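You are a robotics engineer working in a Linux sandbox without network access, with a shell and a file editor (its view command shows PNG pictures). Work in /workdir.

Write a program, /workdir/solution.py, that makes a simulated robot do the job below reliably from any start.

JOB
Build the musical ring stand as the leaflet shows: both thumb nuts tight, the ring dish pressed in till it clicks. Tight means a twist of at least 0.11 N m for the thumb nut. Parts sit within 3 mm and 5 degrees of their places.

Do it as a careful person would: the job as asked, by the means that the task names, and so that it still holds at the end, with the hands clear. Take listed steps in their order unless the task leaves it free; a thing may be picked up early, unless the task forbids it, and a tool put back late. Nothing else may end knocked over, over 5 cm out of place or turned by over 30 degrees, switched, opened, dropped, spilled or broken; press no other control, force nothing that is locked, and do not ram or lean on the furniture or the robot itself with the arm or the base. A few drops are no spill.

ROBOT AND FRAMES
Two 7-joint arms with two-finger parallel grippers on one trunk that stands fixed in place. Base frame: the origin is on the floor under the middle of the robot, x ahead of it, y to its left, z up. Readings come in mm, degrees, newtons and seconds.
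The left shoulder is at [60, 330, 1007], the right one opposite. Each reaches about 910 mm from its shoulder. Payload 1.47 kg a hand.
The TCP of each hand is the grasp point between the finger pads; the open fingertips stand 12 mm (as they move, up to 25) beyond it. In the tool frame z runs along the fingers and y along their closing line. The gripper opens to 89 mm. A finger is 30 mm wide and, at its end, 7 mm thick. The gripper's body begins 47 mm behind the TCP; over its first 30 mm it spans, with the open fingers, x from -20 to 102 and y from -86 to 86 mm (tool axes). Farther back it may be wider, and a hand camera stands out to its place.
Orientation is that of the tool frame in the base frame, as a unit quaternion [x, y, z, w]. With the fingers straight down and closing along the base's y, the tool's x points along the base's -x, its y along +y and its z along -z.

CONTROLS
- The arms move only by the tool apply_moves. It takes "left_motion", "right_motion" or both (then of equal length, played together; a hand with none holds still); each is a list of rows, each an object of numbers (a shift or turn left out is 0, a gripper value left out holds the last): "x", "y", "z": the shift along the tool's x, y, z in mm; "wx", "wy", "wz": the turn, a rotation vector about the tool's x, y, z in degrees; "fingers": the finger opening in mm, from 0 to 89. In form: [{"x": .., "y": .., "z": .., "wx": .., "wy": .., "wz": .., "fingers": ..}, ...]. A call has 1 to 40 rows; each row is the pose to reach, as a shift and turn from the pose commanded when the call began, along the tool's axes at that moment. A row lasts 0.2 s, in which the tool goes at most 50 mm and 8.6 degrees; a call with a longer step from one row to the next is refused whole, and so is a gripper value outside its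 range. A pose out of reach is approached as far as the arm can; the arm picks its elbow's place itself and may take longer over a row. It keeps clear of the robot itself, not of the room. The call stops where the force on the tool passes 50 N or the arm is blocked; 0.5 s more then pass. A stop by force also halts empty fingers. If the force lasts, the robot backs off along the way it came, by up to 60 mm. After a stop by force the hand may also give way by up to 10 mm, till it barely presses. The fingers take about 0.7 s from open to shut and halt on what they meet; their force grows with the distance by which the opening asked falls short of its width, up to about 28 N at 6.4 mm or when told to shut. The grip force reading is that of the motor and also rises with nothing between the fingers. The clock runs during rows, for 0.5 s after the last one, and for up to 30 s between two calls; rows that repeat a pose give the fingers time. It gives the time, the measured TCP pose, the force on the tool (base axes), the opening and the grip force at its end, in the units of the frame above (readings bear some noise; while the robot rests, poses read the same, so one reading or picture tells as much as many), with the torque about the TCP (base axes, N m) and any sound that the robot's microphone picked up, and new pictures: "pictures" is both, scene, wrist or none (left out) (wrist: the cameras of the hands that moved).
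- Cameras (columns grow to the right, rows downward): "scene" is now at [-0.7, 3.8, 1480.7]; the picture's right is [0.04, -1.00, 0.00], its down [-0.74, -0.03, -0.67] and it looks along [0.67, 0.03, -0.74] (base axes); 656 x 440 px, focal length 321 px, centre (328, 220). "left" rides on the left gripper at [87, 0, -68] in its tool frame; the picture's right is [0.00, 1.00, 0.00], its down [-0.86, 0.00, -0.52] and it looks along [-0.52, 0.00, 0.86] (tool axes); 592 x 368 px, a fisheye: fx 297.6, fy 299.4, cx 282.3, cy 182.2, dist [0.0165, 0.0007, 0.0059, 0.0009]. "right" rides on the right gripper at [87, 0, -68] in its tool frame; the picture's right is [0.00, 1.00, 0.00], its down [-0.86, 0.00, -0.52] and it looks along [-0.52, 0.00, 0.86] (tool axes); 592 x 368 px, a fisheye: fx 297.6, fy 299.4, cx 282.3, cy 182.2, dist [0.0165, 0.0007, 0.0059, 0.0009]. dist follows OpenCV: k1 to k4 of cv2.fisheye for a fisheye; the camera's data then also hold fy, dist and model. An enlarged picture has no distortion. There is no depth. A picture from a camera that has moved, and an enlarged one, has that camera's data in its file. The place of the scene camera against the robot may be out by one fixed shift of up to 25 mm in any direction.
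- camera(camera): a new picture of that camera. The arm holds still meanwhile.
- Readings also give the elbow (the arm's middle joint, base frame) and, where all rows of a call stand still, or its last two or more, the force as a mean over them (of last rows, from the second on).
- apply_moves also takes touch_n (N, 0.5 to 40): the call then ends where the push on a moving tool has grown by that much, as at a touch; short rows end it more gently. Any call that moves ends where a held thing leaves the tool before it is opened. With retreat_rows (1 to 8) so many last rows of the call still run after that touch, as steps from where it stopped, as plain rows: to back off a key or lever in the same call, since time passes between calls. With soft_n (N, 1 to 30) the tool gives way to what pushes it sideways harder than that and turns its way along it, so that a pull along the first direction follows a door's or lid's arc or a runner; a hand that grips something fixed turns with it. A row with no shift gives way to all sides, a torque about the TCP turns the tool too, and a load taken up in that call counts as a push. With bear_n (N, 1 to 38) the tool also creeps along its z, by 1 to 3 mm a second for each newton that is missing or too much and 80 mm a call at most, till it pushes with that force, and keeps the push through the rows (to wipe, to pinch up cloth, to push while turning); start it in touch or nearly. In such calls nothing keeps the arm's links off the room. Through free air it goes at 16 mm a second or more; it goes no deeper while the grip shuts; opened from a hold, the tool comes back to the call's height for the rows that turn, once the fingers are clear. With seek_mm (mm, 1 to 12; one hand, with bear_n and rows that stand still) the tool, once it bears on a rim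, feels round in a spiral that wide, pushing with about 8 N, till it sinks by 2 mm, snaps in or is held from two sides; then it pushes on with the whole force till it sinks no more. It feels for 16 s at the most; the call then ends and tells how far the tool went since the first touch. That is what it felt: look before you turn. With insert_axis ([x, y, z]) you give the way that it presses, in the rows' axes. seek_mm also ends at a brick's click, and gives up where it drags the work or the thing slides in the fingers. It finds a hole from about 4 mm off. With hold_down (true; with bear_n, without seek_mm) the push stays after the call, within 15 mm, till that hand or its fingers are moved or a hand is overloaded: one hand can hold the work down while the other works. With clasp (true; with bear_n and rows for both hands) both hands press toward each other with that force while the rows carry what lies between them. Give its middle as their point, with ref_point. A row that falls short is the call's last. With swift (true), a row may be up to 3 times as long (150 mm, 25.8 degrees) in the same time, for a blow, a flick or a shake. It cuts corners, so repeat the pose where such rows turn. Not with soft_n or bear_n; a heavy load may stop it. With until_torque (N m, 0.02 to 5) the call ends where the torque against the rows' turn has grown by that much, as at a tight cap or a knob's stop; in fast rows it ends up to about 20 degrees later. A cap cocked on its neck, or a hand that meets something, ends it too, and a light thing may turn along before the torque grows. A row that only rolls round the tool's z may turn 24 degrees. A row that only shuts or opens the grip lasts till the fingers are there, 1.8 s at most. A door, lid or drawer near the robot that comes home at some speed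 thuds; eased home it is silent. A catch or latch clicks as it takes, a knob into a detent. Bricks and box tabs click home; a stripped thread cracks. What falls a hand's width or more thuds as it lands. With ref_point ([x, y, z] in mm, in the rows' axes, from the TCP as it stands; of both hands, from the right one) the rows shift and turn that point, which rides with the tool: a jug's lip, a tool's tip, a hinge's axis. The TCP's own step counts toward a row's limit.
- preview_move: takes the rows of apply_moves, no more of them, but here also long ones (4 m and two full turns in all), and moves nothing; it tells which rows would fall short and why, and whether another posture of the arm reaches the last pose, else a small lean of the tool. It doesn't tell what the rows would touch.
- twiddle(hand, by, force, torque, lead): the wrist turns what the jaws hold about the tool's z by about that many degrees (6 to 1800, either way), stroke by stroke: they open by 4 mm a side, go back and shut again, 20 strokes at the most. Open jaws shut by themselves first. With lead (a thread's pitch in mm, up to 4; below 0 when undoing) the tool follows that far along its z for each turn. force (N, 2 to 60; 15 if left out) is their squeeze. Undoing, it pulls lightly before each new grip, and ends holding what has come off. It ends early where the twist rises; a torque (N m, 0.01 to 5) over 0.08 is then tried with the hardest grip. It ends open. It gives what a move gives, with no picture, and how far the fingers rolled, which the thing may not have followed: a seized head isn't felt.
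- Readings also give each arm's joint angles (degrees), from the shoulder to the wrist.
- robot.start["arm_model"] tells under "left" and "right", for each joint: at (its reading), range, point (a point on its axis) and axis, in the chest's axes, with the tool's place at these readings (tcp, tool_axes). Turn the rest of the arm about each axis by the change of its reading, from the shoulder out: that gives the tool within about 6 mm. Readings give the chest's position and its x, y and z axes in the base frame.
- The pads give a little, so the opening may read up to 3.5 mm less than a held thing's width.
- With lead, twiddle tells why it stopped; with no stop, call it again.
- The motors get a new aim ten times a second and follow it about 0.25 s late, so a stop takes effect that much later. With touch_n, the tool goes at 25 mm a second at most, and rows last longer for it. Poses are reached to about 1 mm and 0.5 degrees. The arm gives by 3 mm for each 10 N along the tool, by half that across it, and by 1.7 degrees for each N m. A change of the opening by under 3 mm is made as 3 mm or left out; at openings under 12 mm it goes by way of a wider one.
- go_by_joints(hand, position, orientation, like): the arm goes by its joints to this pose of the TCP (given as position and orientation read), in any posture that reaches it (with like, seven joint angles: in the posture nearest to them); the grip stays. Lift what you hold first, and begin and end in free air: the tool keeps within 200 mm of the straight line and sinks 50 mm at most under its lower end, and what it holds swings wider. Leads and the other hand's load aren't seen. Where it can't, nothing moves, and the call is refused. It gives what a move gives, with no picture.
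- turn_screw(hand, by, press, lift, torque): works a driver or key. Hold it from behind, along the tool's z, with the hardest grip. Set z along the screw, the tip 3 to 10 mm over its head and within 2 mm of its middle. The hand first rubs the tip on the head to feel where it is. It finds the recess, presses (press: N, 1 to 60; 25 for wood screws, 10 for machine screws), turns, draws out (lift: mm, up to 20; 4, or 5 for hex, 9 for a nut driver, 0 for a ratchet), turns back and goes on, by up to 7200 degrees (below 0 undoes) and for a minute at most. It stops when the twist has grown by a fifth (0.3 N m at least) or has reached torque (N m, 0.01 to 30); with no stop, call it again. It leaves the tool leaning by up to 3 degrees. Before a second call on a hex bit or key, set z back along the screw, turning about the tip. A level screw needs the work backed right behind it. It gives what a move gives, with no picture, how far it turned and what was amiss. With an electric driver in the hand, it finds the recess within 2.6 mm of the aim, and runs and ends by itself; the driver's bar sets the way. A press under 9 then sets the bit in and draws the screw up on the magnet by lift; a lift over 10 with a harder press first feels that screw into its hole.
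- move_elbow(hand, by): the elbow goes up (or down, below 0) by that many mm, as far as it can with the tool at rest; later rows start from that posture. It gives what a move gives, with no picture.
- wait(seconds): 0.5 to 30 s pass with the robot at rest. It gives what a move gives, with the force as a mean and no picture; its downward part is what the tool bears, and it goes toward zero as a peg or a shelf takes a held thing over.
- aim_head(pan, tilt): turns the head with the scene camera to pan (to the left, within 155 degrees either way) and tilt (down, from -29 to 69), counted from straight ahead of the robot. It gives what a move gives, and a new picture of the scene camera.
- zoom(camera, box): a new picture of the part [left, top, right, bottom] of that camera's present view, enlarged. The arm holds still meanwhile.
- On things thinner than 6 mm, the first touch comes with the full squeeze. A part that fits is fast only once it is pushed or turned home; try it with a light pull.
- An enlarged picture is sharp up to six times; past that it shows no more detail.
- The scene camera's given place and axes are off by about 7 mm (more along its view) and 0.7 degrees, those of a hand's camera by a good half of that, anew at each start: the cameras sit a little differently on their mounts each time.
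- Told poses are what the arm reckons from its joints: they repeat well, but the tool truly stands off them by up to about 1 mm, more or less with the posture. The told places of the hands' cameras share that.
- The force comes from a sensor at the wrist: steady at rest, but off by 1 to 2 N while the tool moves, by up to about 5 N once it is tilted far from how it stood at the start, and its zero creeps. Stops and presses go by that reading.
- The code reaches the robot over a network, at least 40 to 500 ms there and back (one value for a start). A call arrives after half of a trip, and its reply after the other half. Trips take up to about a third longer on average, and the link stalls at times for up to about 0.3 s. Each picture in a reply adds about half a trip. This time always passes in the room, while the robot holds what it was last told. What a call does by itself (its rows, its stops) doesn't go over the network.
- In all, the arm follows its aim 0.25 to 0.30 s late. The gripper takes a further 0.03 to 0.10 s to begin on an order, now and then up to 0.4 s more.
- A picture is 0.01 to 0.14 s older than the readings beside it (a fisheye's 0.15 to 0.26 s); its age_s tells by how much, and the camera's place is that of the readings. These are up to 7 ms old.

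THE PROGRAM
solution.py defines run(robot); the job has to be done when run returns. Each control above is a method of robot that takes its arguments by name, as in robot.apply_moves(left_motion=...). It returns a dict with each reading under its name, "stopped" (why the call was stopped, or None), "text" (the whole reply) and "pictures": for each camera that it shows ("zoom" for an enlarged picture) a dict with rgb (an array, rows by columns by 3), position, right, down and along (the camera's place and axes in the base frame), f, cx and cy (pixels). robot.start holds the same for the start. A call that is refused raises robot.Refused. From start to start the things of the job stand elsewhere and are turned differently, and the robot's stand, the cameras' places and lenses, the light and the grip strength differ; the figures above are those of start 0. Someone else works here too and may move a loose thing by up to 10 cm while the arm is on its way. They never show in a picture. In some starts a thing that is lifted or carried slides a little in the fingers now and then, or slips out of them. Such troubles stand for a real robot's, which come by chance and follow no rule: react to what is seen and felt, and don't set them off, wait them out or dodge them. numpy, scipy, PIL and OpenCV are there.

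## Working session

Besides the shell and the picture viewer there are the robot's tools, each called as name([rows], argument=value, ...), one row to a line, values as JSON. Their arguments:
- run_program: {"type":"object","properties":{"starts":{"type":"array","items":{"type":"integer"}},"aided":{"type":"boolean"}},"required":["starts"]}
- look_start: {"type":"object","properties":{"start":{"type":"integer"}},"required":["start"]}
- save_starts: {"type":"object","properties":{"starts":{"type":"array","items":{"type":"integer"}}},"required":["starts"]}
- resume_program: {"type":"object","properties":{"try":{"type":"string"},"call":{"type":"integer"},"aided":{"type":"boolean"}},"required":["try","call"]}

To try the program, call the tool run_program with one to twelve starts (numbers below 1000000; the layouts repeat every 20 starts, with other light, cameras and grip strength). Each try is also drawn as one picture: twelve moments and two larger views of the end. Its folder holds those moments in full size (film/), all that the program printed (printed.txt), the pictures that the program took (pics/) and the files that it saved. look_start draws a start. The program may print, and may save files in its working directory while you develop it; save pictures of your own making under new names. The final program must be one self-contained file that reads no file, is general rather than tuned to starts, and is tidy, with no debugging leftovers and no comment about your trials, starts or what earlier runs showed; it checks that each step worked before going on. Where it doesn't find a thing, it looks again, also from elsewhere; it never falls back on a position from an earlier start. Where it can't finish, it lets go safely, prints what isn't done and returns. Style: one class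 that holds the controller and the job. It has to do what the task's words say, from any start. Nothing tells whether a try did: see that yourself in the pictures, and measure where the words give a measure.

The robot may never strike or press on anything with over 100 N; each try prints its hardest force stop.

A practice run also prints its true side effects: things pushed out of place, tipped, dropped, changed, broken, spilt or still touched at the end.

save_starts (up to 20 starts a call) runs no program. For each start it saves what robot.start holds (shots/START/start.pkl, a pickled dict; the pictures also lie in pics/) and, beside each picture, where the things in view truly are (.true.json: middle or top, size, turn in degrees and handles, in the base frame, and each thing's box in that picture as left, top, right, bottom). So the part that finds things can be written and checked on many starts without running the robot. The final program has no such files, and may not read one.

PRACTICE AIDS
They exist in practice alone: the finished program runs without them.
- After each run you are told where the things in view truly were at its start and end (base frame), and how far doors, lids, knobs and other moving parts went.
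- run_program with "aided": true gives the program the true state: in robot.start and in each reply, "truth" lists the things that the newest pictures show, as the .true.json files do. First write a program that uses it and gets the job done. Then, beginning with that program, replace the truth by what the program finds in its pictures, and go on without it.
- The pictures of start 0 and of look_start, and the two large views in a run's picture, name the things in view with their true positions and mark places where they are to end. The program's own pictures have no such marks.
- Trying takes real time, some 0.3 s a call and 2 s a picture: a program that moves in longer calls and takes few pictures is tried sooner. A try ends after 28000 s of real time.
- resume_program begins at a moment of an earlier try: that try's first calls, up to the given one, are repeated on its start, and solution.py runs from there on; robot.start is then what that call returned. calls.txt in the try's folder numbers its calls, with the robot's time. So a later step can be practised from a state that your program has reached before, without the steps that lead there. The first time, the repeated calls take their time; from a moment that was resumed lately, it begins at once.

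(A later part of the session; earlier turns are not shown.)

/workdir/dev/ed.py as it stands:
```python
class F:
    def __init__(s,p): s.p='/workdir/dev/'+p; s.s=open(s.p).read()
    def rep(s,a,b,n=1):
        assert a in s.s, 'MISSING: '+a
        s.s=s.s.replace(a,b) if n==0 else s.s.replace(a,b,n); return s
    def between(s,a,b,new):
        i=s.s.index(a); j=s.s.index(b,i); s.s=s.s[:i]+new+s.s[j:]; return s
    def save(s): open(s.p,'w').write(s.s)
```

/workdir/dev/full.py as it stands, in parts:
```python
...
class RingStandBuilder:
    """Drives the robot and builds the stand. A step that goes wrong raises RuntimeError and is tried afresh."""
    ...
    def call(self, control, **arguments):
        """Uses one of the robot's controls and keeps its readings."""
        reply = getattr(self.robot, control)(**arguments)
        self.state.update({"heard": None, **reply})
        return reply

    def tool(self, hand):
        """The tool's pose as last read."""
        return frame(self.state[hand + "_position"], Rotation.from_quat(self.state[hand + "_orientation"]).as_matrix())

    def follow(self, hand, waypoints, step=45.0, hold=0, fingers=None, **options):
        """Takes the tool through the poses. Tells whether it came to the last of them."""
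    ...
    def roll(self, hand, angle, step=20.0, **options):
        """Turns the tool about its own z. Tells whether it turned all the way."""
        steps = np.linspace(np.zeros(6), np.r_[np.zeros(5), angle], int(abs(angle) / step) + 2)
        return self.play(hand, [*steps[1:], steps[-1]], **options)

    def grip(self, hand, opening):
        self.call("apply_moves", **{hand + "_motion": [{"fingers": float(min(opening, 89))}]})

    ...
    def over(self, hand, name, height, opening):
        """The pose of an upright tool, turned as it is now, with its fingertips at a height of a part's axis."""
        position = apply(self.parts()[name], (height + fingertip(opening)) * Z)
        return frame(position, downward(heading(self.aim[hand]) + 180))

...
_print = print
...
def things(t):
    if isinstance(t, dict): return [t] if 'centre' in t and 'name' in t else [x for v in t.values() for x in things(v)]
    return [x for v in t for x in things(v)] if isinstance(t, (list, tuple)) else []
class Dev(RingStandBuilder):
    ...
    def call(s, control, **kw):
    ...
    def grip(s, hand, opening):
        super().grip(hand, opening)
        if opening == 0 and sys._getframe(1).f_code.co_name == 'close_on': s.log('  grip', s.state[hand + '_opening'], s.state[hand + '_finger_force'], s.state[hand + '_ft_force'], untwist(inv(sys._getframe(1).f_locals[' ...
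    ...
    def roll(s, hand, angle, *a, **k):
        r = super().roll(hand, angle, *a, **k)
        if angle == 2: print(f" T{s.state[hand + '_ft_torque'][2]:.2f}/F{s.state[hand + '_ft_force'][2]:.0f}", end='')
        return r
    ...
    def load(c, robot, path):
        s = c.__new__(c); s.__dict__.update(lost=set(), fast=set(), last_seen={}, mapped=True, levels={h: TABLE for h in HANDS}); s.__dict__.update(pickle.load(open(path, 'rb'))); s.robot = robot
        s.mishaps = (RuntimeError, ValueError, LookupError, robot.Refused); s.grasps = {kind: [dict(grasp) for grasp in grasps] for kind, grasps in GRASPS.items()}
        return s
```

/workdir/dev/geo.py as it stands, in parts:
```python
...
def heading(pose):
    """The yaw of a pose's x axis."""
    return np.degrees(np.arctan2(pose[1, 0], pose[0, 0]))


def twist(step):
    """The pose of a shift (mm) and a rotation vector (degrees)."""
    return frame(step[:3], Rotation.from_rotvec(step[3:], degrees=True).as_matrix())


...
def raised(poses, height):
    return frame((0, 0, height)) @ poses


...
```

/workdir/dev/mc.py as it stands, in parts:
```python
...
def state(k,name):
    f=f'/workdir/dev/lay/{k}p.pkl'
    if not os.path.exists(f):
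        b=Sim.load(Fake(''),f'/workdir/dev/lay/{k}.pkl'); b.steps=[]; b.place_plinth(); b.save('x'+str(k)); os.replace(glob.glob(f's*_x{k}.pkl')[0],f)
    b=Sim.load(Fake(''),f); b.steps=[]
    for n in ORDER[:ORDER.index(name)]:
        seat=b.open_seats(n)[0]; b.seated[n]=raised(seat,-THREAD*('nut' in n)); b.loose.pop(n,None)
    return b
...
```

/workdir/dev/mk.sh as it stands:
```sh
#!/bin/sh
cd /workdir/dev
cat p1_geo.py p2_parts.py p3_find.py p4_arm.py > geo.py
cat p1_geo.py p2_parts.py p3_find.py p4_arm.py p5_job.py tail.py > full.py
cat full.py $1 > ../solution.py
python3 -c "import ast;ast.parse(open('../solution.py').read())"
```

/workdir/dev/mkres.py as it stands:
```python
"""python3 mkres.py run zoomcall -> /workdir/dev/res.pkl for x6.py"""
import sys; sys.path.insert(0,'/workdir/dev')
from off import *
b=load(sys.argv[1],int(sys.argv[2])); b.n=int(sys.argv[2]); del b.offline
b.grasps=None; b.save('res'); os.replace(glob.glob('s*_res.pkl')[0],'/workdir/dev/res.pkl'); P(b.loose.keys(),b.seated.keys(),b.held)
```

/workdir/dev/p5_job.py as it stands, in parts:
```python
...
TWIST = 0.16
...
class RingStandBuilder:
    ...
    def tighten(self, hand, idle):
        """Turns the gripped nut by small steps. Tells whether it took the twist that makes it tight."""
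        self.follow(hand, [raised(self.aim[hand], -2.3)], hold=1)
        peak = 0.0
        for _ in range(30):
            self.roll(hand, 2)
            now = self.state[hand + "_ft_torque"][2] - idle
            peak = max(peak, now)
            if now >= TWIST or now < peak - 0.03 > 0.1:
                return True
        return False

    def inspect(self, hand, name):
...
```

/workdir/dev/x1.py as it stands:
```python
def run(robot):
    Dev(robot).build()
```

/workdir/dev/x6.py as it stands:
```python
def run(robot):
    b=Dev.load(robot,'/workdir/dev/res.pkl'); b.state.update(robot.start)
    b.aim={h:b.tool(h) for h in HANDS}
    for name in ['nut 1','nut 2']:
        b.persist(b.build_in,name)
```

```bash
cd /workdir/dev; sed -n 168,190p ../runs/037_start141/calls.txt
```

```text
168 371.1 s apply_moves
169 375.8 s apply_moves
170 377.0 s apply_moves
171 380.8 s apply_moves
172 381.0 s zoom
173 383.1 s apply_moves
174 384.2 s apply_moves
175 385.4 s apply_moves
176 386.6 s apply_moves
177 387.8 s apply_moves
178 388.9 s apply_moves
179 390.1 s apply_moves
180 391.3 s apply_moves
181 392.4 s apply_moves
182 393.6 s apply_moves
183 394.8 s apply_moves
184 395.9 s apply_moves
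185 397.5 s apply_moves
186 399.1 s apply_moves
187 400.7 s apply_moves
188 400.9 s zoom
189 401.4 s zoom
190 416.7 s apply_moves
```

```bash
cd /workdir/dev; python3 mkres.py 037_start141 172; cat > x7.py <<'E'
def run(robot):
    b=Dev.load(robot,'/workdir/dev/res.pkl'); b.state.update(robot.start); h='right' if abs(b.tool('right')[1,3])<200 else 'left'
    T=lambda: b.state[h+'_ft_torque'][2]
    def waits(tag,n=5,sec=0.5):
        out=[]
        for _ in range(n): b.call('wait',seconds=sec); out.append(T())
        _print(tag,out)
    name='nut 1'
    b.follow(h,[b.over(h,name,19,21)],step=10,hold=3); _print('idle',T()); waits('open'); waits('open 2s',4,2)
    b.grip(h,0); waits('shut')
    b.follow(h,[raised(b.aim[h],-2.3)],hold=1); waits('pressed')
    for k in range(16):
        b.roll(h,2); waits(f'{k} {T()} F{b.state[h+"_ft_force"][2]} yaw {heading(b.tool(h)):.1f}',3)
    b.grip(h,32); waits('open')
    _print([t for t in things(b.state.get('truth')) if 'nut' in t['name']])
E
sh mk.sh x7.py
```

```text
dict_keys(['cover', 'pane holder', 'long pane 1', 'long pane 2', 'short pane 1', 'short pane 2', 'pillar holder', 'pillar 1', 'pillar 2', 'pillar 3', 'pillar 4', 'nut 2', 'dish', 'plinth']) dict_keys(['movement', 'nut 1']) None
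```

resume_program(try="037_start141", call=172, aided=true)

```text
start 141: the program ran to its end; ended at 500 s after 92 calls; force stops 0; side effects: none; picture: runs/038_start141/film.png
truly, at the start (base frame, mm): wooden plinth middle [524.0, 102.0, 757.0], turned 166.0 degrees; music movement middle [488.0, -180.0, 749.0], turned -155.0 degrees; pillar middle [645.0, -36.0, 803.0], turned -93.0 degrees; pillar middle [643.0, -82.0, 803.0], turned -93.0 degrees; pillar middle [640.0, -128.0, 803.0], turned -93.0 degrees; pillar middle [638.0, -174.0, 803.0], turned -93.0 degrees; long pane middle [454.0, 373.0, 774.0], turned -87.0 degrees; long pane middle [498.0, 375.0, 774.0], turned -87.0 degrees; short pane middle [480.0, 287.0, 774.0], turned 3.0 degrees; short pane middle [482.0, 247.0, 774.0], turned 3.0 degrees; wooden cover middle [704.0, 373.0, 751.0], turned -21.0 degrees; thumb nut middle [493.0, -12.0, 750.0], turned 32.0 degrees; thumb nut middle [538.0, -99.0, 750.0], turned -77.0 degrees; ring dish middle [717.0, 58.0, 773.0], turned -74.0 degrees; pane holder middle [478.0, 329.0, 749.0], turned -87.0 degrees
truly, at the end (base frame, mm): wooden plinth middle [494.0, 58.0, 757.0], turned 92.0 degrees; music movement middle [494.0, 58.0, 770.0], turned 92.0 degrees; pillar middle [645.0, -36.0, 803.0], turned -93.0 degrees; pillar middle [643.0, -82.0, 803.0], turned -93.0 degrees; pillar middle [640.0, -128.0, 803.0], turned -93.0 degrees; pillar middle [638.0, -174.0, 803.0], turned -93.0 degrees; long pane middle [454.0, 373.0, 774.0], turned -87.0 degrees; long pane middle [498.0, 375.0, 774.0], turned -87.0 degrees; short pane middle [480.0, 287.0, 774.0], turned 3.0 degrees; short pane middle [482.0, 247.0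, 774.0], turned 3.0 degrees; wooden cover middle [704.0, 373.0, 751.0], turned -21.0 degrees; thumb nut middle [493.0, 95.0, 778.0], turned -124.0 degrees; thumb nut middle [538.0, -99.0, 750.0], turned -77.0 degrees; ring dish middle [717.0, 58.0, 773.0], turned -74.0 degrees; pane holder middle [478.0, 329.0, 749.0], turned -87.0 degrees; pillar holder middle [639.0, -146.0, 757.0], turned -93.0 degrees
idle -0.02
open [-0.02, -0.03, -0.03, -0.02, -0.03]
open 2s [-0.02, -0.02, -0.02, -0.02]
shut [-0.01, 0.0, 0.0, 0.01, 0.0]
pressed [0.0, 0.01, 0.0, 0.01, 0.01]
0 0.03 F4.6 yaw 95.3 [0.02, 0.02, 0.02]
1 0.05 F3.5 yaw 93.2 [0.02, 0.02, 0.01]
2 0.06 F4.2 yaw 91.3 [0.02, 0.03, 0.02]
3 0.05 F4.0 yaw 89.2 [0.03, 0.03, 0.03]
4 0.08 F4.6 yaw 87.6 [0.04, 0.03, 0.03]
5 0.1 F4.7 yaw 85.4 [0.04, 0.04, 0.04]
6 0.1 F3.4 yaw 83.4 [0.04, 0.03, 0.04]
7 0.1 F5.2 yaw 81.5 [0.05, 0.04, 0.04]
8 0.12 F4.5 yaw 79.6 [0.05, 0.04, 0.04]
9 0.14 F4.7 yaw 77.7 [0.05, 0.04, 0.04]
10 0.12 F3.5 yaw 75.8 [0.13, 0.06, 0.04]
11 0.17 F5.6 yaw 73.6 [0.07, 0.05, 0.05]
12 0.17 F3.8 yaw 71.6 [0.09, 0.04, 0.06]
13 0.17 F5.8 yaw 69.6 [0.07, 0.05, 0.05]
14 0.13 F4.4 yaw 67.7 [0.08, 0.06, 0.05]
15 0.12 F2.9 yaw 65.2 [0.07, 0.04, 0.03]
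open [-0.02, -0.02, -0.02, -0.02, -0.02]
[{'name': 'thumb nut', 'centre': [493.0, 95.0, 778.0], 'size': [21.0, 21.0, 27.0], 'yaw': -124.0, 'tilt': 0, 'foot_top_z': [765.0, 792.0]}, {'name': 'thumb nut', 'centre': [538.0, -99.0, 750.0], 'size': [21.0, 21.0, 27.0], 'yaw': -77.0, 'tilt': 77, 'foot_top_z': [736.0, 763.0]}]
```

```bash
cd /workdir/dev; cat > x7.py <<'E'
def run(robot):
    b=Dev.load(robot,'/workdir/dev/res.pkl'); b.state.update(robot.start); h='right' if abs(b.tool('right')[1,3])<200 else 'left'
    T=lambda: b.state[h+'_ft_torque'][2]
    def tru():
        r=robot.camera(camera=h); L=things(r.get('truth'))
        n=[t for t in L if 'nut' in t['name'] and t['centre'][2]>770]; p=[t for t in L if 'plinth' in t['name']]
        return [t['yaw'] for t in n+p]
    name='nut 1'
    _print('start',tru())
    b.follow(h,[b.over(h,name,19,21)],step=10,hold=3); idle=T(); _print('idle',idle)
    b.grip(h,0); _print('shut',tru())
    b.follow(h,[raised(b.aim[h],-2.3)],hold=1)
    for k in range(14):
        RingStandBuilder.roll(b,h,2); t=T()-idle; _print(f'{t:.2f} wrist {heading(b.tool(h)):.1f}',tru())
        if t>=0.16: break
    b.grip(h,32); _print('open',tru()); b.call('wait',seconds=5); _print('later',tru())
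    b.grip(h,0); _print('shut',tru(),T())
    for k in range(16):
        RingStandBuilder.roll(b,h,-2); t=T()-idle; _print(f'undo {t:.2f} wrist {heading(b.tool(h)):.1f}',tru())
    b.grip(h,32)
E
sh mk.sh x7.py
```

```text
(no output)
```

resume_program(try="037_start141", call=172, aided=true)

```text
start 141: the program ran to its end; ended at 432 s after 58 calls; force stops 0; side effects: none; picture: runs/039_start141/film.png
truly, at the start (base frame, mm): wooden plinth middle [524.0, 102.0, 757.0], turned 166.0 degrees; music movement middle [488.0, -180.0, 749.0], turned -155.0 degrees; pillar middle [645.0, -36.0, 803.0], turned -93.0 degrees; pillar middle [643.0, -82.0, 803.0], turned -93.0 degrees; pillar middle [640.0, -128.0, 803.0], turned -93.0 degrees; pillar middle [638.0, -174.0, 803.0], turned -93.0 degrees; long pane middle [454.0, 373.0, 774.0], turned -87.0 degrees; long pane middle [498.0, 375.0, 774.0], turned -87.0 degrees; short pane middle [480.0, 287.0, 774.0], turned 3.0 degrees; short pane middle [482.0, 247.0, 774.0], turned 3.0 degrees; wooden cover middle [704.0, 373.0, 751.0], turned -21.0 degrees; thumb nut middle [493.0, -12.0, 750.0], turned 32.0 degrees; thumb nut middle [538.0, -99.0, 750.0], turned -77.0 degrees; ring dish middle [717.0, 58.0, 773.0], turned -74.0 degrees; pane holder middle [478.0, 329.0, 749.0], turned -87.0 degrees
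truly, at the end (base frame, mm): wooden plinth middle [494.0, 58.0, 757.0], turned 92.0 degrees; music movement middle [494.0, 58.0, 770.0], turned 93.0 degrees; pillar middle [645.0, -36.0, 803.0], turned -93.0 degrees; pillar middle [643.0, -82.0, 803.0], turned -93.0 degrees; pillar middle [640.0, -128.0, 803.0], turned -93.0 degrees; pillar middle [638.0, -174.0, 803.0], turned -93.0 degrees; long pane middle [454.0, 373.0, 774.0], turned -87.0 degrees; long pane middle [498.0, 375.0, 774.0], turned -87.0 degrees; short pane middle [480.0, 287.0, 774.0], turned 3.0 degrees; short pane middle [482.0, 247.0, 774.0], turned 3.0 degrees; wooden cover middle [704.0, 373.0, 751.0], turned -21.0 degrees; thumb nut middle [492.0, 95.0, 778.0], turned -88.0 degrees; thumb nut middle [538.0, -99.0, 750.0], turned -77.0 degrees; ring dish middle [717.0, 58.0, 773.0], turned -74.0 degrees; pane holder middle [478.0, 329.0, 749.0], turned -87.0 degrees; pillar holder middle [639.0, -146.0, 757.0], turned -93.0 degrees
start [-98.0, 92.0]
idle -0.03
shut [-98.0, 92.0]
0.06 wrist 95.1 [-100.0, 92.0]
0.07 wrist 93.4 [-102.0, 92.0]
0.07 wrist 91.5 [-104.0, 92.0]
0.08 wrist 89.4 [-106.0, 92.0]
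0.09 wrist 87.6 [-108.0, 92.0]
0.10 wrist 85.5 [-109.0, 92.0]
0.19 wrist 83.5 [-112.0, 92.0]
open [-112.0, 92.0]
later [-112.0, 92.0]
shut [-112.0, 92.0] -0.02
undo 0.01 wrist 84.8 [-112.0, 92.0]
undo 0.04 wrist 87.2 [-112.0, 92.0]
undo -0.02 wrist 89.0 [-112.0, 92.0]
undo -0.08 wrist 91.0 [-111.0, 92.0]
undo -0.11 wrist 92.8 [-110.0, 92.0]
undo -0.06 wrist 94.9 [-108.0, 92.0]
undo -0.05 wrist 97.0 [-106.0, 92.0]
undo -0.04 wrist 99.0 [-104.0, 92.0]
undo -0.04 wrist 100.9 [-102.0, 92.0]
undo -0.03 wrist 102.9 [-100.0, 92.0]
undo -0.03 wrist 105.0 [-98.0, 92.0]
undo -0.03 wrist 107.1 [-96.0, 92.0]
undo -0.03 wrist 109.1 [-94.0, 92.0]
undo -0.01 wrist 111.0 [-92.0, 92.0]
undo -0.03 wrist 112.8 [-90.0, 92.0]
undo -0.03 wrist 115.0 [-88.0, 92.0]
```

```bash
cd /workdir/dev; cat > x7.py <<'E'
def run(robot):
    b=Dev.load(robot,'/workdir/dev/res.pkl'); b.state.update(robot.start); h='right' if abs(b.tool('right')[1,3])<200 else 'left'
    T=lambda: b.state[h+'_ft_torque'][2]
    def tru():
        r=robot.camera(camera=h); L=things(r.get('truth'))
        n=[t for t in L if 'nut' in t['name'] and t['centre'][2]>770]; p=[t for t in L if 'plinth' in t['name']]
        return [t['yaw'] for t in n+p]
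    name='nut 1'; roll=lambda *a,**k: RingStandBuilder.roll(b,h,*a,**k)
    b.follow(h,[b.over(h,name,19,21)],step=10,hold=3); idle=T()
    b.grip(h,0); b.follow(h,[raised(b.aim[h],-2.3)],hold=1)
    roll(-45,5); _print('undone',tru())
    for x in (0.04,0.06,0.08,0.11,0.11,0.14,0.14,0.17,0.17,0.2,0.2,0.25):
        b.grip(h,32); b.grip(h,0); t0=T(); w0=heading(b.tool(h))
        ok=roll(36,1,until_torque=x); _print(x,ok,f'T0 {t0-idle:.2f} T {T()-idle:.2f} F {b.state[h+"_ft_force"][2]} wrist {w0-heading(b.tool(h)):.1f} w {b.state[h+"_opening"]}',tru(),b.state['heard'],str(b.state['stopped'])[:130 if x==0.08 else 18])
    b.grip(h,32)
E
sh mk.sh x7.py
```

```text
(no output)
```

resume_program(try="037_start141", call=172, aided=true)

```text
start 141: the program ran to its end; ended at 491 s after 54 calls; force stops 0; side effects: none; picture: runs/040_start141/film.png
truly, at the start (base frame, mm): wooden plinth middle [524.0, 102.0, 757.0], turned 166.0 degrees; music movement middle [488.0, -180.0, 749.0], turned -155.0 degrees; pillar middle [645.0, -36.0, 803.0], turned -93.0 degrees; pillar middle [643.0, -82.0, 803.0], turned -93.0 degrees; pillar middle [640.0, -128.0, 803.0], turned -93.0 degrees; pillar middle [638.0, -174.0, 803.0], turned -93.0 degrees; long pane middle [454.0, 373.0, 774.0], turned -87.0 degrees; long pane middle [498.0, 375.0, 774.0], turned -87.0 degrees; short pane middle [480.0, 287.0, 774.0], turned 3.0 degrees; short pane middle [482.0, 247.0, 774.0], turned 3.0 degrees; wooden cover middle [704.0, 373.0, 751.0], turned -21.0 degrees; thumb nut middle [493.0, -12.0, 750.0], turned 32.0 degrees; thumb nut middle [538.0, -99.0, 750.0], turned -77.0 degrees; ring dish middle [717.0, 58.0, 773.0], turned -74.0 degrees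; pane holder middle [478.0, 329.0, 749.0], turned -87.0 degrees
truly, at the end (base frame, mm): wooden plinth middle [456.0, 91.0, 757.0], turned 4.0 degrees; music movement middle [456.0, 91.0, 770.0], turned 4.0 degrees; pillar middle [645.0, -36.0, 803.0], turned -93.0 degrees; pillar middle [643.0, -82.0, 803.0], turned -93.0 degrees; pillar middle [640.0, -128.0, 803.0], turned -93.0 degrees; pillar middle [638.0, -174.0, 803.0], turned -93.0 degrees; long pane middle [454.0, 373.0, 774.0], turned -87.0 degrees; long pane middle [498.0, 375.0, 774.0], turned -87.0 degrees; short pane middle [480.0, 287.0, 774.0], turned 3.0 degrees; short pane middle [482.0, 247.0, 774.0], turned 3.0 degrees; wooden cover middle [704.0, 373.0, 751.0], turned -21.0 degrees; thumb nut middle [493.0, 93.0, 778.0], turned 144.0 degrees; thumb nut middle [538.0, -99.0, 750.0], turned -77.0 degrees; ring dish middle [717.0, 58.0, 773.0], turned -74.0 degrees; pane holder middle [478.0, 329.0, 749.0], turned -87.0 degrees; pillar holder middle [639.0, -146.0, 757.0], turned -93.0 degrees
undone [-60.0, 92.0]
0.04 False T0 0.00 T -0.01 F 0.6 wrist 15.8 w 20.1 [-76.0, 92.0] None stopped in row 18 
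0.06 False T0 0.00 T -0.03 F 0.1 wrist 11.5 w 20.1 [-87.0, 92.0] None stopped in row 13 
0.08 False T0 0.00 T -0.04 F 0.0 wrist 8.2 w 20.1 [-95.0, 92.0] None stopped in row 10 (left hand): the torque grew by the amount asked; the commanded pose is now the measured one
0.11 False T0 0.00 T -0.06 F 0.7 wrist 5.3 w 20.1 [-101.0, 92.0] None stopped in row 7 (
0.11 False T0 0.00 T 0.00 F 0.4 wrist 0.9 w 20.1 [-101.0, 92.0] None stopped in row 3 (
0.14 False T0 0.00 T -0.02 F 0.1 wrist 5.1 w 20.1 [-107.0, 92.0] None stopped in row 7 (
0.14 False T0 0.01 T -0.09 F 0.4 wrist 0.8 w 19.8 [-107.0, 92.0] None stopped in row 3 (
0.17 False T0 -0.01 T 0.00 F 0.9 wrist 2.5 w 19.8 [-110.0, 92.0] None stopped in row 4 (
0.17 False T0 -0.01 T 0.00 F 0.4 wrist 0.6 w 19.8 [-111.0, 92.0] None stopped in row 3 (
0.2 True T0 -0.01 T 0.12 F 1.1 wrist 35.8 w 20.1 [-145.0, 70.0] None None
0.2 True T0 0.04 T 0.08 F -0.1 wrist 35.7 w 20.1 [179.0, 37.0] None None
0.25 True T0 0.02 T 0.14 F 0.1 wrist 36.0 w 20.1 [144.0, 4.0] None None
```

```bash
cd /workdir/dev; cat > x7.py <<'E'
def run(robot):
    b=Dev.load(robot,'/workdir/dev/res.pkl'); b.state.update(robot.start); h='right' if abs(b.tool('right')[1,3])<200 else 'left'
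    T=lambda: b.state[h+'_ft_torque'][2]
    def tru():
        r=robot.camera(camera=h); L=things(r.get('truth'))
        n=[t for t in L if 'nut' in t['name'] and t['centre'][2]>770]; p=[t for t in L if 'plinth' in t['name']]
        return [t['yaw'] for t in n+p]
    name='nut 1'; roll=lambda *a,**k: RingStandBuilder.roll(b,h,*a,**k)
    b.follow(h,[b.over(h,name,19,21)],step=10,hold=3); idle=T()
    b.grip(h,0); b.follow(h,[raised(b.aim[h],-2.3)],hold=1)
    for k in range(18):
        roll(8,1); _print(f'T {T()-idle:.2f} F {b.state[h+"_ft_force"][2]} wrist {heading(b.tool(h)):.0f} w {b.state[h+"_opening"]}',tru(),b.state['heard'])
    b.grip(h,32)
E
sh mk.sh x7.py
```

```text
(no output)
```

resume_program(try="037_start141", call=172, aided=true)

```text
start 141: the program ran to its end; ended at 442 s after 40 calls; force stops 0; side effects: none; picture: runs/041_start141/film.png
truly, at the start (base frame, mm): wooden plinth middle [524.0, 102.0, 757.0], turned 166.0 degrees; music movement middle [488.0, -180.0, 749.0], turned -155.0 degrees; pillar middle [645.0, -36.0, 803.0], turned -93.0 degrees; pillar middle [643.0, -82.0, 803.0], turned -93.0 degrees; pillar middle [640.0, -128.0, 803.0], turned -93.0 degrees; pillar middle [638.0, -174.0, 803.0], turned -93.0 degrees; long pane middle [454.0, 373.0, 774.0], turned -87.0 degrees; long pane middle [498.0, 375.0, 774.0], turned -87.0 degrees; short pane middle [480.0, 287.0, 774.0], turned 3.0 degrees; short pane middle [482.0, 247.0, 774.0], turned 3.0 degrees; wooden cover middle [704.0, 373.0, 751.0], turned -21.0 degrees; thumb nut middle [493.0, -12.0, 750.0], turned 32.0 degrees; thumb nut middle [538.0, -99.0, 750.0], turned -77.0 degrees; ring dish middle [717.0, 58.0, 773.0], turned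 -74.0 degrees; pane holder middle [478.0, 329.0, 749.0], turned -87.0 degrees
truly, at the end (base frame, mm): wooden plinth middle [458.0, 81.0, 757.0], turned 21.0 degrees; music movement middle [459.0, 81.0, 770.0], turned 21.0 degrees; pillar middle [645.0, -36.0, 803.0], turned -93.0 degrees; pillar middle [643.0, -82.0, 803.0], turned -93.0 degrees; pillar middle [640.0, -128.0, 803.0], turned -93.0 degrees; pillar middle [638.0, -174.0, 803.0], turned -93.0 degrees; long pane middle [454.0, 373.0, 774.0], turned -87.0 degrees; long pane middle [498.0, 375.0, 774.0], turned -87.0 degrees; short pane middle [480.0, 287.0, 774.0], turned 3.0 degrees; short pane middle [482.0, 247.0, 774.0], turned 3.0 degrees; wooden cover middle [704.0, 373.0, 751.0], turned -21.0 degrees; thumb nut middle [493.0, 94.0, 778.0], turned 159.0 degrees; thumb nut middle [538.0, -99.0, 750.0], turned -77.0 degrees; ring dish middle [717.0, 58.0, 773.0], turned -74.0 degrees; pane holder middle [478.0, 329.0, 749.0], turned -87.0 degrees; pillar holder middle [639.0, -146.0, 757.0], turned -93.0 degrees
T 0.08 F 3.9 wrist 90 w 20.9 [-105.0, 92.0] None
T 0.13 F 3.8 wrist 81 w 20.9 [-113.0, 92.0] None
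T 0.19 F 4.8 wrist 73 w 20.9 [-121.0, 92.0] None
T 0.12 F 3.3 wrist 65 w 21.3 [-123.0, 92.0] None
T 0.12 F 3.0 wrist 57 w 21.3 [-124.0, 92.0] None
T 0.08 F 3.3 wrist 50 w 21.3 [-124.0, 92.0] None
T 0.01 F 3.1 wrist 41 w 20.9 [-124.0, 92.0] None
T 0.10 F 2.4 wrist 33 w 19.8 [-125.0, 92.0] None
T 0.20 F 1.4 wrist 25 w 20.1 [-130.0, 88.0] None
T 0.06 F 2.2 wrist 17 w 20.1 [-138.0, 81.0] None
T 0.29 F 2.5 wrist 9 w 20.1 [-145.0, 74.0] None
T 0.08 F 0.3 wrist 1 w 20.1 [-153.0, 66.0] None
T 0.05 F 0.1 wrist -7 w 20.1 [-161.0, 59.0] None
T 0.10 F 0.1 wrist -15 w 20.1 [-169.0, 51.0] None
T 0.14 F 0.2 wrist -22 w 20.1 [-177.0, 44.0] None
T 0.09 F 0.2 wrist -31 w 20.1 [175.0, 36.0] None
T 0.11 F 0.3 wrist -39 w 20.1 [167.0, 29.0] None
T 0.13 F 0.7 wrist -47 w 20.1 [159.0, 21.0] None
```

```bash
cd /workdir/dev; cat > /tmp/e3.py <<'E'
import sys; sys.path.insert(0,'/workdir/dev')
from ed import F
f=F('p5_job.py')
f.rep('''        """Turns the gripped nut by small steps. Tells whether it took the twist that makes it tight."""''',
'''        """Turns the gripped nut by small steps till it is tight, and a little on. Tells whether it took the twist."""''')
f.rep('''            if now >= TWIST or now < peak - 0.03 > 0.1:
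                return True
''','''            if now >= TWIST or now < peak - 0.03 > 0.1:
                self.roll(hand, 6, 1)
                return True
''')
f.save()
E
python3 /tmp/e3.py; sh mk.sh x1.py
```

```text
(no output)
```

run_program(starts=[152,153,154,155,157,159])

```text
start 152: the program ran to its end; ended at 1819 s after 939 calls; force stops 0; side effects: none; picture: runs/042_start152/film.png
truly, at the start (base frame, mm): wooden plinth middle [572.0, 115.0, 757.0], turned 170.0 degrees; music movement middle [756.0, 133.0, 749.0], turned -65.0 degrees; pillar middle [710.0, 20.0, 803.0], turned -90.0 degrees; pillar middle [710.0, -26.0, 803.0], turned -90.0 degrees; pillar middle [710.0, -72.0, 803.0], turned -90.0 degrees; pillar middle [710.0, -118.0, 803.0], turned -90.0 degrees; long pane middle [496.0, 472.0, 774.0], turned -101.0 degrees; long pane middle [539.0, 463.0, 774.0], turned -101.0 degrees; short pane middle [501.0, 382.0, 774.0], turned -11.0 degrees; short pane middle [493.0, 343.0, 774.0], turned -11.0 degrees; wooden cover middle [727.0, 382.0, 751.0], turned -70.0 degrees; thumb nut middle [535.0, -183.0, 750.0], turned -67.0 degrees; thumb nut middle [550.0, -13.0, 750.0], turned 49.0 degrees; ring dish middle [823.0, -103.0, 773.0], turned 57.0 degrees; pane holder middle [509.0, 423.0, 749.0], turned -101.0 degrees
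truly, at the end (base frame, mm): wooden plinth middle [543.0, 9.0, 757.0], turned 96.0 degrees; music movement middle [543.0, 9.0, 770.0], turned 97.0 degrees; pillar middle [579.0, 71.0, 789.0], turned -173.0 degrees; pillar middle [592.0, -44.0, 789.0], turned -174.0 degrees; pillar middle [507.0, -53.0, 789.0], turned 6.0 degrees; pillar middle [494.0, 62.0, 789.0], turned -84.0 degrees; long pane middle [501.0, 5.0, 788.0], turned -83.0 degrees; long pane middle [586.0, 14.0, 788.0], turned -83.0 degrees; short pane middle [550.0, -49.0, 788.0], turned 6.0 degrees; short pane middle [537.0, 66.0, 788.0], turned 6.0 degrees; wooden cover middle [543.0, 9.0, 827.0], turned -83.0 degrees; thumb nut middle [547.0, -28.0, 778.0], turned -114.0 degrees; thumb nut middle [539.0, 45.0, 778.0], turned 127.0 degrees; ring dish middle [543.0, 9.0, 829.0], turned -167.0 degrees; pane holder middle [509.0, 423.0, 749.0], turned -101.0 degrees; pillar holder middle [710.0, -90.0, 757.0], turned -90.0 degrees
[208] Trouble: found no way to handle the movement.
[245] movement slipped out of the fingers.
[423] nut 2 did not come between the fingers.
[452] nut 2 slipped out of the fingers.
[483] nut 2 slipped out of the fingers.
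[531] nut 2 slipped out of the fingers.
[935] The ring stand is built: both nuts are tight and the dish has clicked in.

start 153: the program ran to its end; ended at 1238 s after 648 calls; force stops 0; side effects: none; picture: runs/042_start153/film.png
truly, at the start (base frame, mm): wooden plinth middle [676.0, 100.0, 757.0], turned -177.0 degrees; music movement middle [451.0, -165.0, 749.0], turned -21.0 degrees; pillar middle [648.0, -41.0, 803.0], turned -97.0 degrees; pillar middle [642.0, -87.0, 803.0], turned -97.0 degrees; pillar middle [637.0, -133.0, 803.0], turned -97.0 degrees; pillar middle [631.0, -178.0, 803.0], turned -97.0 degrees; long pane middle [465.0, 360.0, 774.0], turned -72.0 degrees; long pane middle [507.0, 373.0, 774.0], turned -72.0 degrees; short pane middle [513.0, 283.0, 774.0], turned 18.0 degrees; short pane middle [525.0, 245.0, 774.0], turned 18.0 degrees; wooden cover middle [681.0, 386.0, 751.0], turned 89.0 degrees; thumb nut middle [502.0, -17.0, 750.0], turned -4.0 degrees; thumb nut middle [755.0, -27.0, 750.0], turned 133.0 degrees; ring dish middle [825.0, -141.0, 773.0], turned -121.0 degrees; pane holder middle [500.0, 323.0, 749.0], turned -72.0 degrees; pillar holder middle [635.0, -151.0, 757.0], turned -97.0 degrees
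truly, at the end (base frame, mm): wooden plinth middle [505.0, 43.0, 757.0], turned -102.0 degrees; music movement middle [505.0, 43.0, 770.0], turned -102.0 degrees; pillar middle [535.0, -22.0, 789.0], turned 167.0 degrees; pillar middle [451.0, -4.0, 789.0], turned 168.0 degrees; pillar middle [560.0, 91.0, 789.0], turned -12.0 degrees; pillar middle [476.0, 109.0, 789.0], turned 168.0 degrees; long pane middle [464.0, 53.0, 788.0], turned 78.0 degrees; long pane middle [548.0, 35.0, 788.0], turned -103.0 degrees; short pane middle [493.0, -13.0, 788.0], turned -13.0 degrees; short pane middle [518.0, 100.0, 788.0], turned -12.0 degrees; wooden cover middle [506.0, 44.0, 827.0], turned 78.0 degrees; thumb nut middle [497.0, 7.0, 778.0], turned -106.0 degrees; thumb nut middle [513.0, 79.0, 778.0], turned -112.0 degrees; ring dish middle [505.0, 43.0, 829.0], turned -134.0 degrees; pane holder middle [500.0, 324.0, 749.0], turned -73.0 degrees; pillar holder middle [635.0, -151.0, 757.0], turned -97.0 degrees
[522] cover slipped out of the fingers.
[582] dish is not where it was.
[644] The ring stand is built: both nuts are tight and the dish has clicked in.

start 154: the program ran to its end; ended at 1252 s after 634 calls; force stops 0; side effects: none; picture: runs/042_start154/film.png
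truly, at the start (base frame, mm): wooden plinth middle [706.0, -36.0, 757.0], turned 12.0 degrees; music movement middle [555.0, -272.0, 749.0], turned 133.0 degrees; pillar middle [762.0, -163.0, 803.0], turned -93.0 degrees; pillar middle [759.0, -209.0, 803.0], turned -93.0 degrees; pillar middle [757.0, -255.0, 803.0], turned -93.0 degrees; pillar middle [755.0, -301.0, 803.0], turned -93.0 degrees; long pane middle [597.0, 274.0, 774.0], turned -94.0 degrees; long pane middle [641.0, 271.0, 774.0], turned -94.0 degrees; short pane middle [613.0, 186.0, 774.0], turned -4.0 degrees; short pane middle [610.0, 146.0, 774.0], turned -4.0 degrees; wooden cover middle [787.0, 246.0, 751.0], turned 65.0 degrees; thumb nut middle [627.0, -157.0, 750.0], turned 127.0 degrees; thumb nut middle [636.0, -261.0, 750.0], turned -154.0 degrees; ring dish middle [700.0, -382.0, 773.0], turned -37.0 degrees; pane holder middle [616.0, 228.0, 749.0], turned -94.0 degrees; pillar holder middle [756.0, -273.0, 757.0], turned -93.0 degrees
truly, at the end (base frame, mm): wooden plinth middle [573.0, -6.0, 757.0], turned -6.0 degrees; music movement middle [573.0, -6.0, 770.0], turned 173.0 degrees; pillar middle [511.0, -42.0, 789.0], turned -96.0 degrees; pillar middle [626.0, -55.0, 789.0], turned -96.0 degrees; pillar middle [636.0, 31.0, 789.0], turned 174.0 degrees; pillar middle [520.0, 43.0, 789.0], turned 174.0 degrees; long pane middle [569.0, -48.0, 788.0], turned -7.0 degrees; long pane middle [579.0, 36.0, 788.0], turned -6.0 degrees; short pane middle [631.0, -13.0, 788.0], turned 84.0 degrees; short pane middle [516.0, 0.0, 788.0], turned 84.0 degrees; wooden cover middle [574.0, -6.0, 827.0], turned 174.0 degrees; thumb nut middle [536.0, -2.0, 778.0], turned 144.0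 degrees; thumb nut middle [610.0, -10.0, 778.0], turned -3.0 degrees; ring dish middle [573.0, -6.0, 829.0], turned 164.0 degrees; pane holder middle [616.0, 228.0, 749.0], turned -94.0 degrees; slotted step middle [530.0, 605.0, 749.0], turned -89.0 degrees
[206] nut 2 did not come between the fingers.
[630] The ring stand is built: both nuts are tight and the dish has clicked in.

start 155: the program ran to its end; ended at 1064 s after 603 calls; force stops 0; side effects: none; picture: runs/042_start155/film.png
truly, at the start (base frame, mm): wooden plinth middle [738.0, 224.0, 757.0], turned 123.0 degrees; music movement middle [496.0, -179.0, 749.0], turned -132.0 degrees; pillar middle [703.0, -3.0, 803.0], turned -88.0 degrees; pillar middle [705.0, -49.0, 803.0], turned -88.0 degrees; pillar middle [707.0, -95.0, 803.0], turned -88.0 degrees; pillar middle [708.0, -141.0, 803.0], turned -88.0 degrees; long pane middle [516.0, 428.0, 774.0], turned -90.0 degrees; long pane middle [560.0, 428.0, 774.0], turned -90.0 degrees; short pane middle [539.0, 341.0, 774.0], turned 0.0 degrees; short pane middle [539.0, 301.0, 774.0], turned 0.0 degrees; wooden cover middle [698.0, 433.0, 751.0], turned -159.0 degrees; thumb nut middle [514.0, -73.0, 750.0], turned 76.0 degrees; thumb nut middle [488.0, 192.0, 750.0], turned -135.0 degrees; ring dish middle [769.0, -10.0, 773.0], turned -51.0 degrees; pane holder middle [539.0, 383.0, 749.0], turned -90.0 degrees
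truly, at the end (base frame, mm): wooden plinth middle [541.0, 6.0, 757.0], turned 91.0 degrees; music movement middle [542.0, 7.0, 770.0], turned 91.0 degrees; pillar middle [584.0, 65.0, 790.0], turned -179.0 degrees; pillar middle [585.0, -51.0, 789.0], turned -180.0 degrees; pillar middle [499.0, -52.0, 789.0], turned 1.0 degrees; pillar middle [498.0, 64.0, 789.0], turned 0.0 degrees; long pane middle [499.0, 7.0, 788.0], turned -89.0 degrees; long pane middle [585.0, 7.0, 788.0], turned -89.0 degrees; short pane middle [542.0, -51.0, 788.0], turned 0.0 degrees; short pane middle [541.0, 64.0, 788.0], turned 0.0 degrees; wooden cover middle [542.0, 7.0, 827.0], turned -89.0 degrees; thumb nut middle [541.0, -31.0, 778.0], turned 54.0 degrees; thumb nut middle [540.0, 43.0, 778.0], turned 60.0 degrees; ring dish middle [542.0, 7.0, 829.0], turned -173.0 degrees; pane holder middle [539.0, 383.0, 749.0], turned -90.0 degrees; pillar holder middle [707.0, -113.0, 757.0], turned -88.0 degrees
[599] The ring stand is built: both nuts are tight and the dish has clicked in.

start 157: the program ran to its end; ended at 1202 s after 639 calls; force stops 0; side effects: none; picture: runs/042_start157/film.png
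truly, at the start (base frame, mm): wooden plinth middle [557.0, 50.0, 757.0], turned -3.0 degrees; music movement middle [745.0, -96.0, 749.0], turned 116.0 degrees; pillar middle [593.0, -87.0, 803.0], turned -76.0 degrees; pillar middle [605.0, -132.0, 803.0], turned -76.0 degrees; pillar middle [616.0, -176.0, 803.0], turned -76.0 degrees; pillar middle [627.0, -221.0, 803.0], turned -76.0 degrees; long pane middle [507.0, 335.0, 774.0], turned -80.0 degrees; long pane middle [551.0, 343.0, 774.0], turned -80.0 degrees; short pane middle [544.0, 253.0, 774.0], turned 10.0 degrees; short pane middle [551.0, 214.0, 774.0], turned 10.0 degrees; wooden cover middle [723.0, 246.0, 751.0], turned 11.0 degrees; thumb nut middle [433.0, -125.0, 750.0], turned -133.0 degrees; thumb nut middle [496.0, -84.0, 750.0], turned -113.0 degrees; ring dish middle [731.0, -390.0, 773.0], turned -34.0 degrees; pane holder middle [537.0, 295.0, 749.0], turned -80.0 degrees
truly, at the end (base frame, mm): wooden plinth middle [553.0, 53.0, 757.0], turned -5.0 degrees; music movement middle [553.0, 54.0, 770.0], turned 175.0 degrees; pillar middle [607.0, 6.0, 789.0], turned 175.0 degrees; pillar middle [492.0, 16.0, 789.0], turned 176.0 degrees; pillar middle [615.0, 92.0, 789.0], turned -5.0 degrees; pillar middle [499.0, 101.0, 789.0], turned 175.0 degrees; long pane middle [549.0, 11.0, 788.0], turned 175.0 degrees; long pane middle [558.0, 96.0, 788.0], turned 175.0 degrees; short pane middle [495.0, 59.0, 788.0], turned 85.0 degrees; short pane middle [612.0, 49.0, 788.0], turned 85.0 degrees; wooden cover middle [554.0, 53.0, 827.0], turned 175.0 degrees; thumb nut middle [590.0, 50.0, 778.0], turned 42.0 degrees; thumb nut middle [516.0, 57.0, 778.0], turned -9.0 degrees; ring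 dish middle [553.0, 54.0, 829.0], turned -136.0 degrees; pane holder middle [537.0, 295.0, 749.0], turned -80.0 degrees; pillar holder middle [627.0, -192.0, 757.0], turned -77.0 degrees
[57] nut 1 did not come between the fingers.
[635] The ring stand is built: both nuts are tight and the dish has clicked in.

start 159: the program ran to its end; ended at 1268 s after 596 calls; force stops 0; side effects: none; picture: runs/042_start159/film.png
truly, at the start (base frame, mm): wooden plinth middle [611.0, -5.0, 757.0], turned -19.0 degrees; music movement middle [463.0, -21.0, 749.0], turned -112.0 degrees; pillar middle [637.0, -161.0, 803.0], turned -75.0 degrees; pillar middle [649.0, -206.0, 803.0], turned -75.0 degrees; pillar middle [661.0, -250.0, 803.0], turned -75.0 degrees; pillar middle [673.0, -294.0, 803.0], turned -75.0 degrees; long pane middle [572.0, 253.0, 774.0], turned -93.0 degrees; long pane middle [616.0, 251.0, 774.0], turned -93.0 degrees; short pane middle [590.0, 165.0, 774.0], turned -3.0 degrees; short pane middle [588.0, 125.0, 774.0], turned -3.0 degrees; wooden cover middle [746.0, 275.0, 751.0], turned 68.0 degrees; thumb nut middle [525.0, -118.0, 750.0], turned -173.0 degrees; thumb nut middle [455.0, -424.0, 750.0], turned 101.0 degrees; ring dish middle [775.0, -290.0, 773.0], turned 151.0 degrees; pillar holder middle [665.0, -267.0, 757.0], turned -75.0 degrees; pane holder middle [592.0, 207.0, 749.0], turned -93.0 degrees
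truly, at the end (base frame, mm): wooden plinth middle [610.0, -5.0, 757.0], turned -21.0 degrees; music movement middle [610.0, -6.0, 770.0], turned -20.0 degrees; pillar middle [649.0, -66.0, 789.0], turned 160.0 degrees; pillar middle [541.0, -25.0, 789.0], turned 159.0 degrees; pillar middle [680.0, 14.0, 789.0], turned -21.0 degrees; pillar middle [571.0, 55.0, 789.0], turned 158.0 degrees; long pane middle [595.0, -47.0, 788.0], turned 159.0 degrees; long pane middle [626.0, 34.0, 788.0], turned 159.0 degrees; short pane middle [664.0, -27.0, 788.0], turned 69.0 degrees; short pane middle [556.0, 15.0, 788.0], turned 69.0 degrees; wooden cover middle [610.0, -6.0, 827.0], turned 159.0 degrees; thumb nut middle [644.0, -18.0, 778.0], turned 26.0 degrees; thumb nut middle [575.0, 8.0, 778.0], turned 88.0 degrees; ring dish middle [610.0, -6.0, 829.0], turned 132.0 degrees; pillar holder middle [665.0, -267.0, 757.0], turned -75.0 degrees; pane holder middle [591.0, 207.0, 749.0], turned -93.0 degrees
[35] movement did not come between the fingers.
[592] The ring stand is built: both nuts are tight and the dish has clicked in.
```

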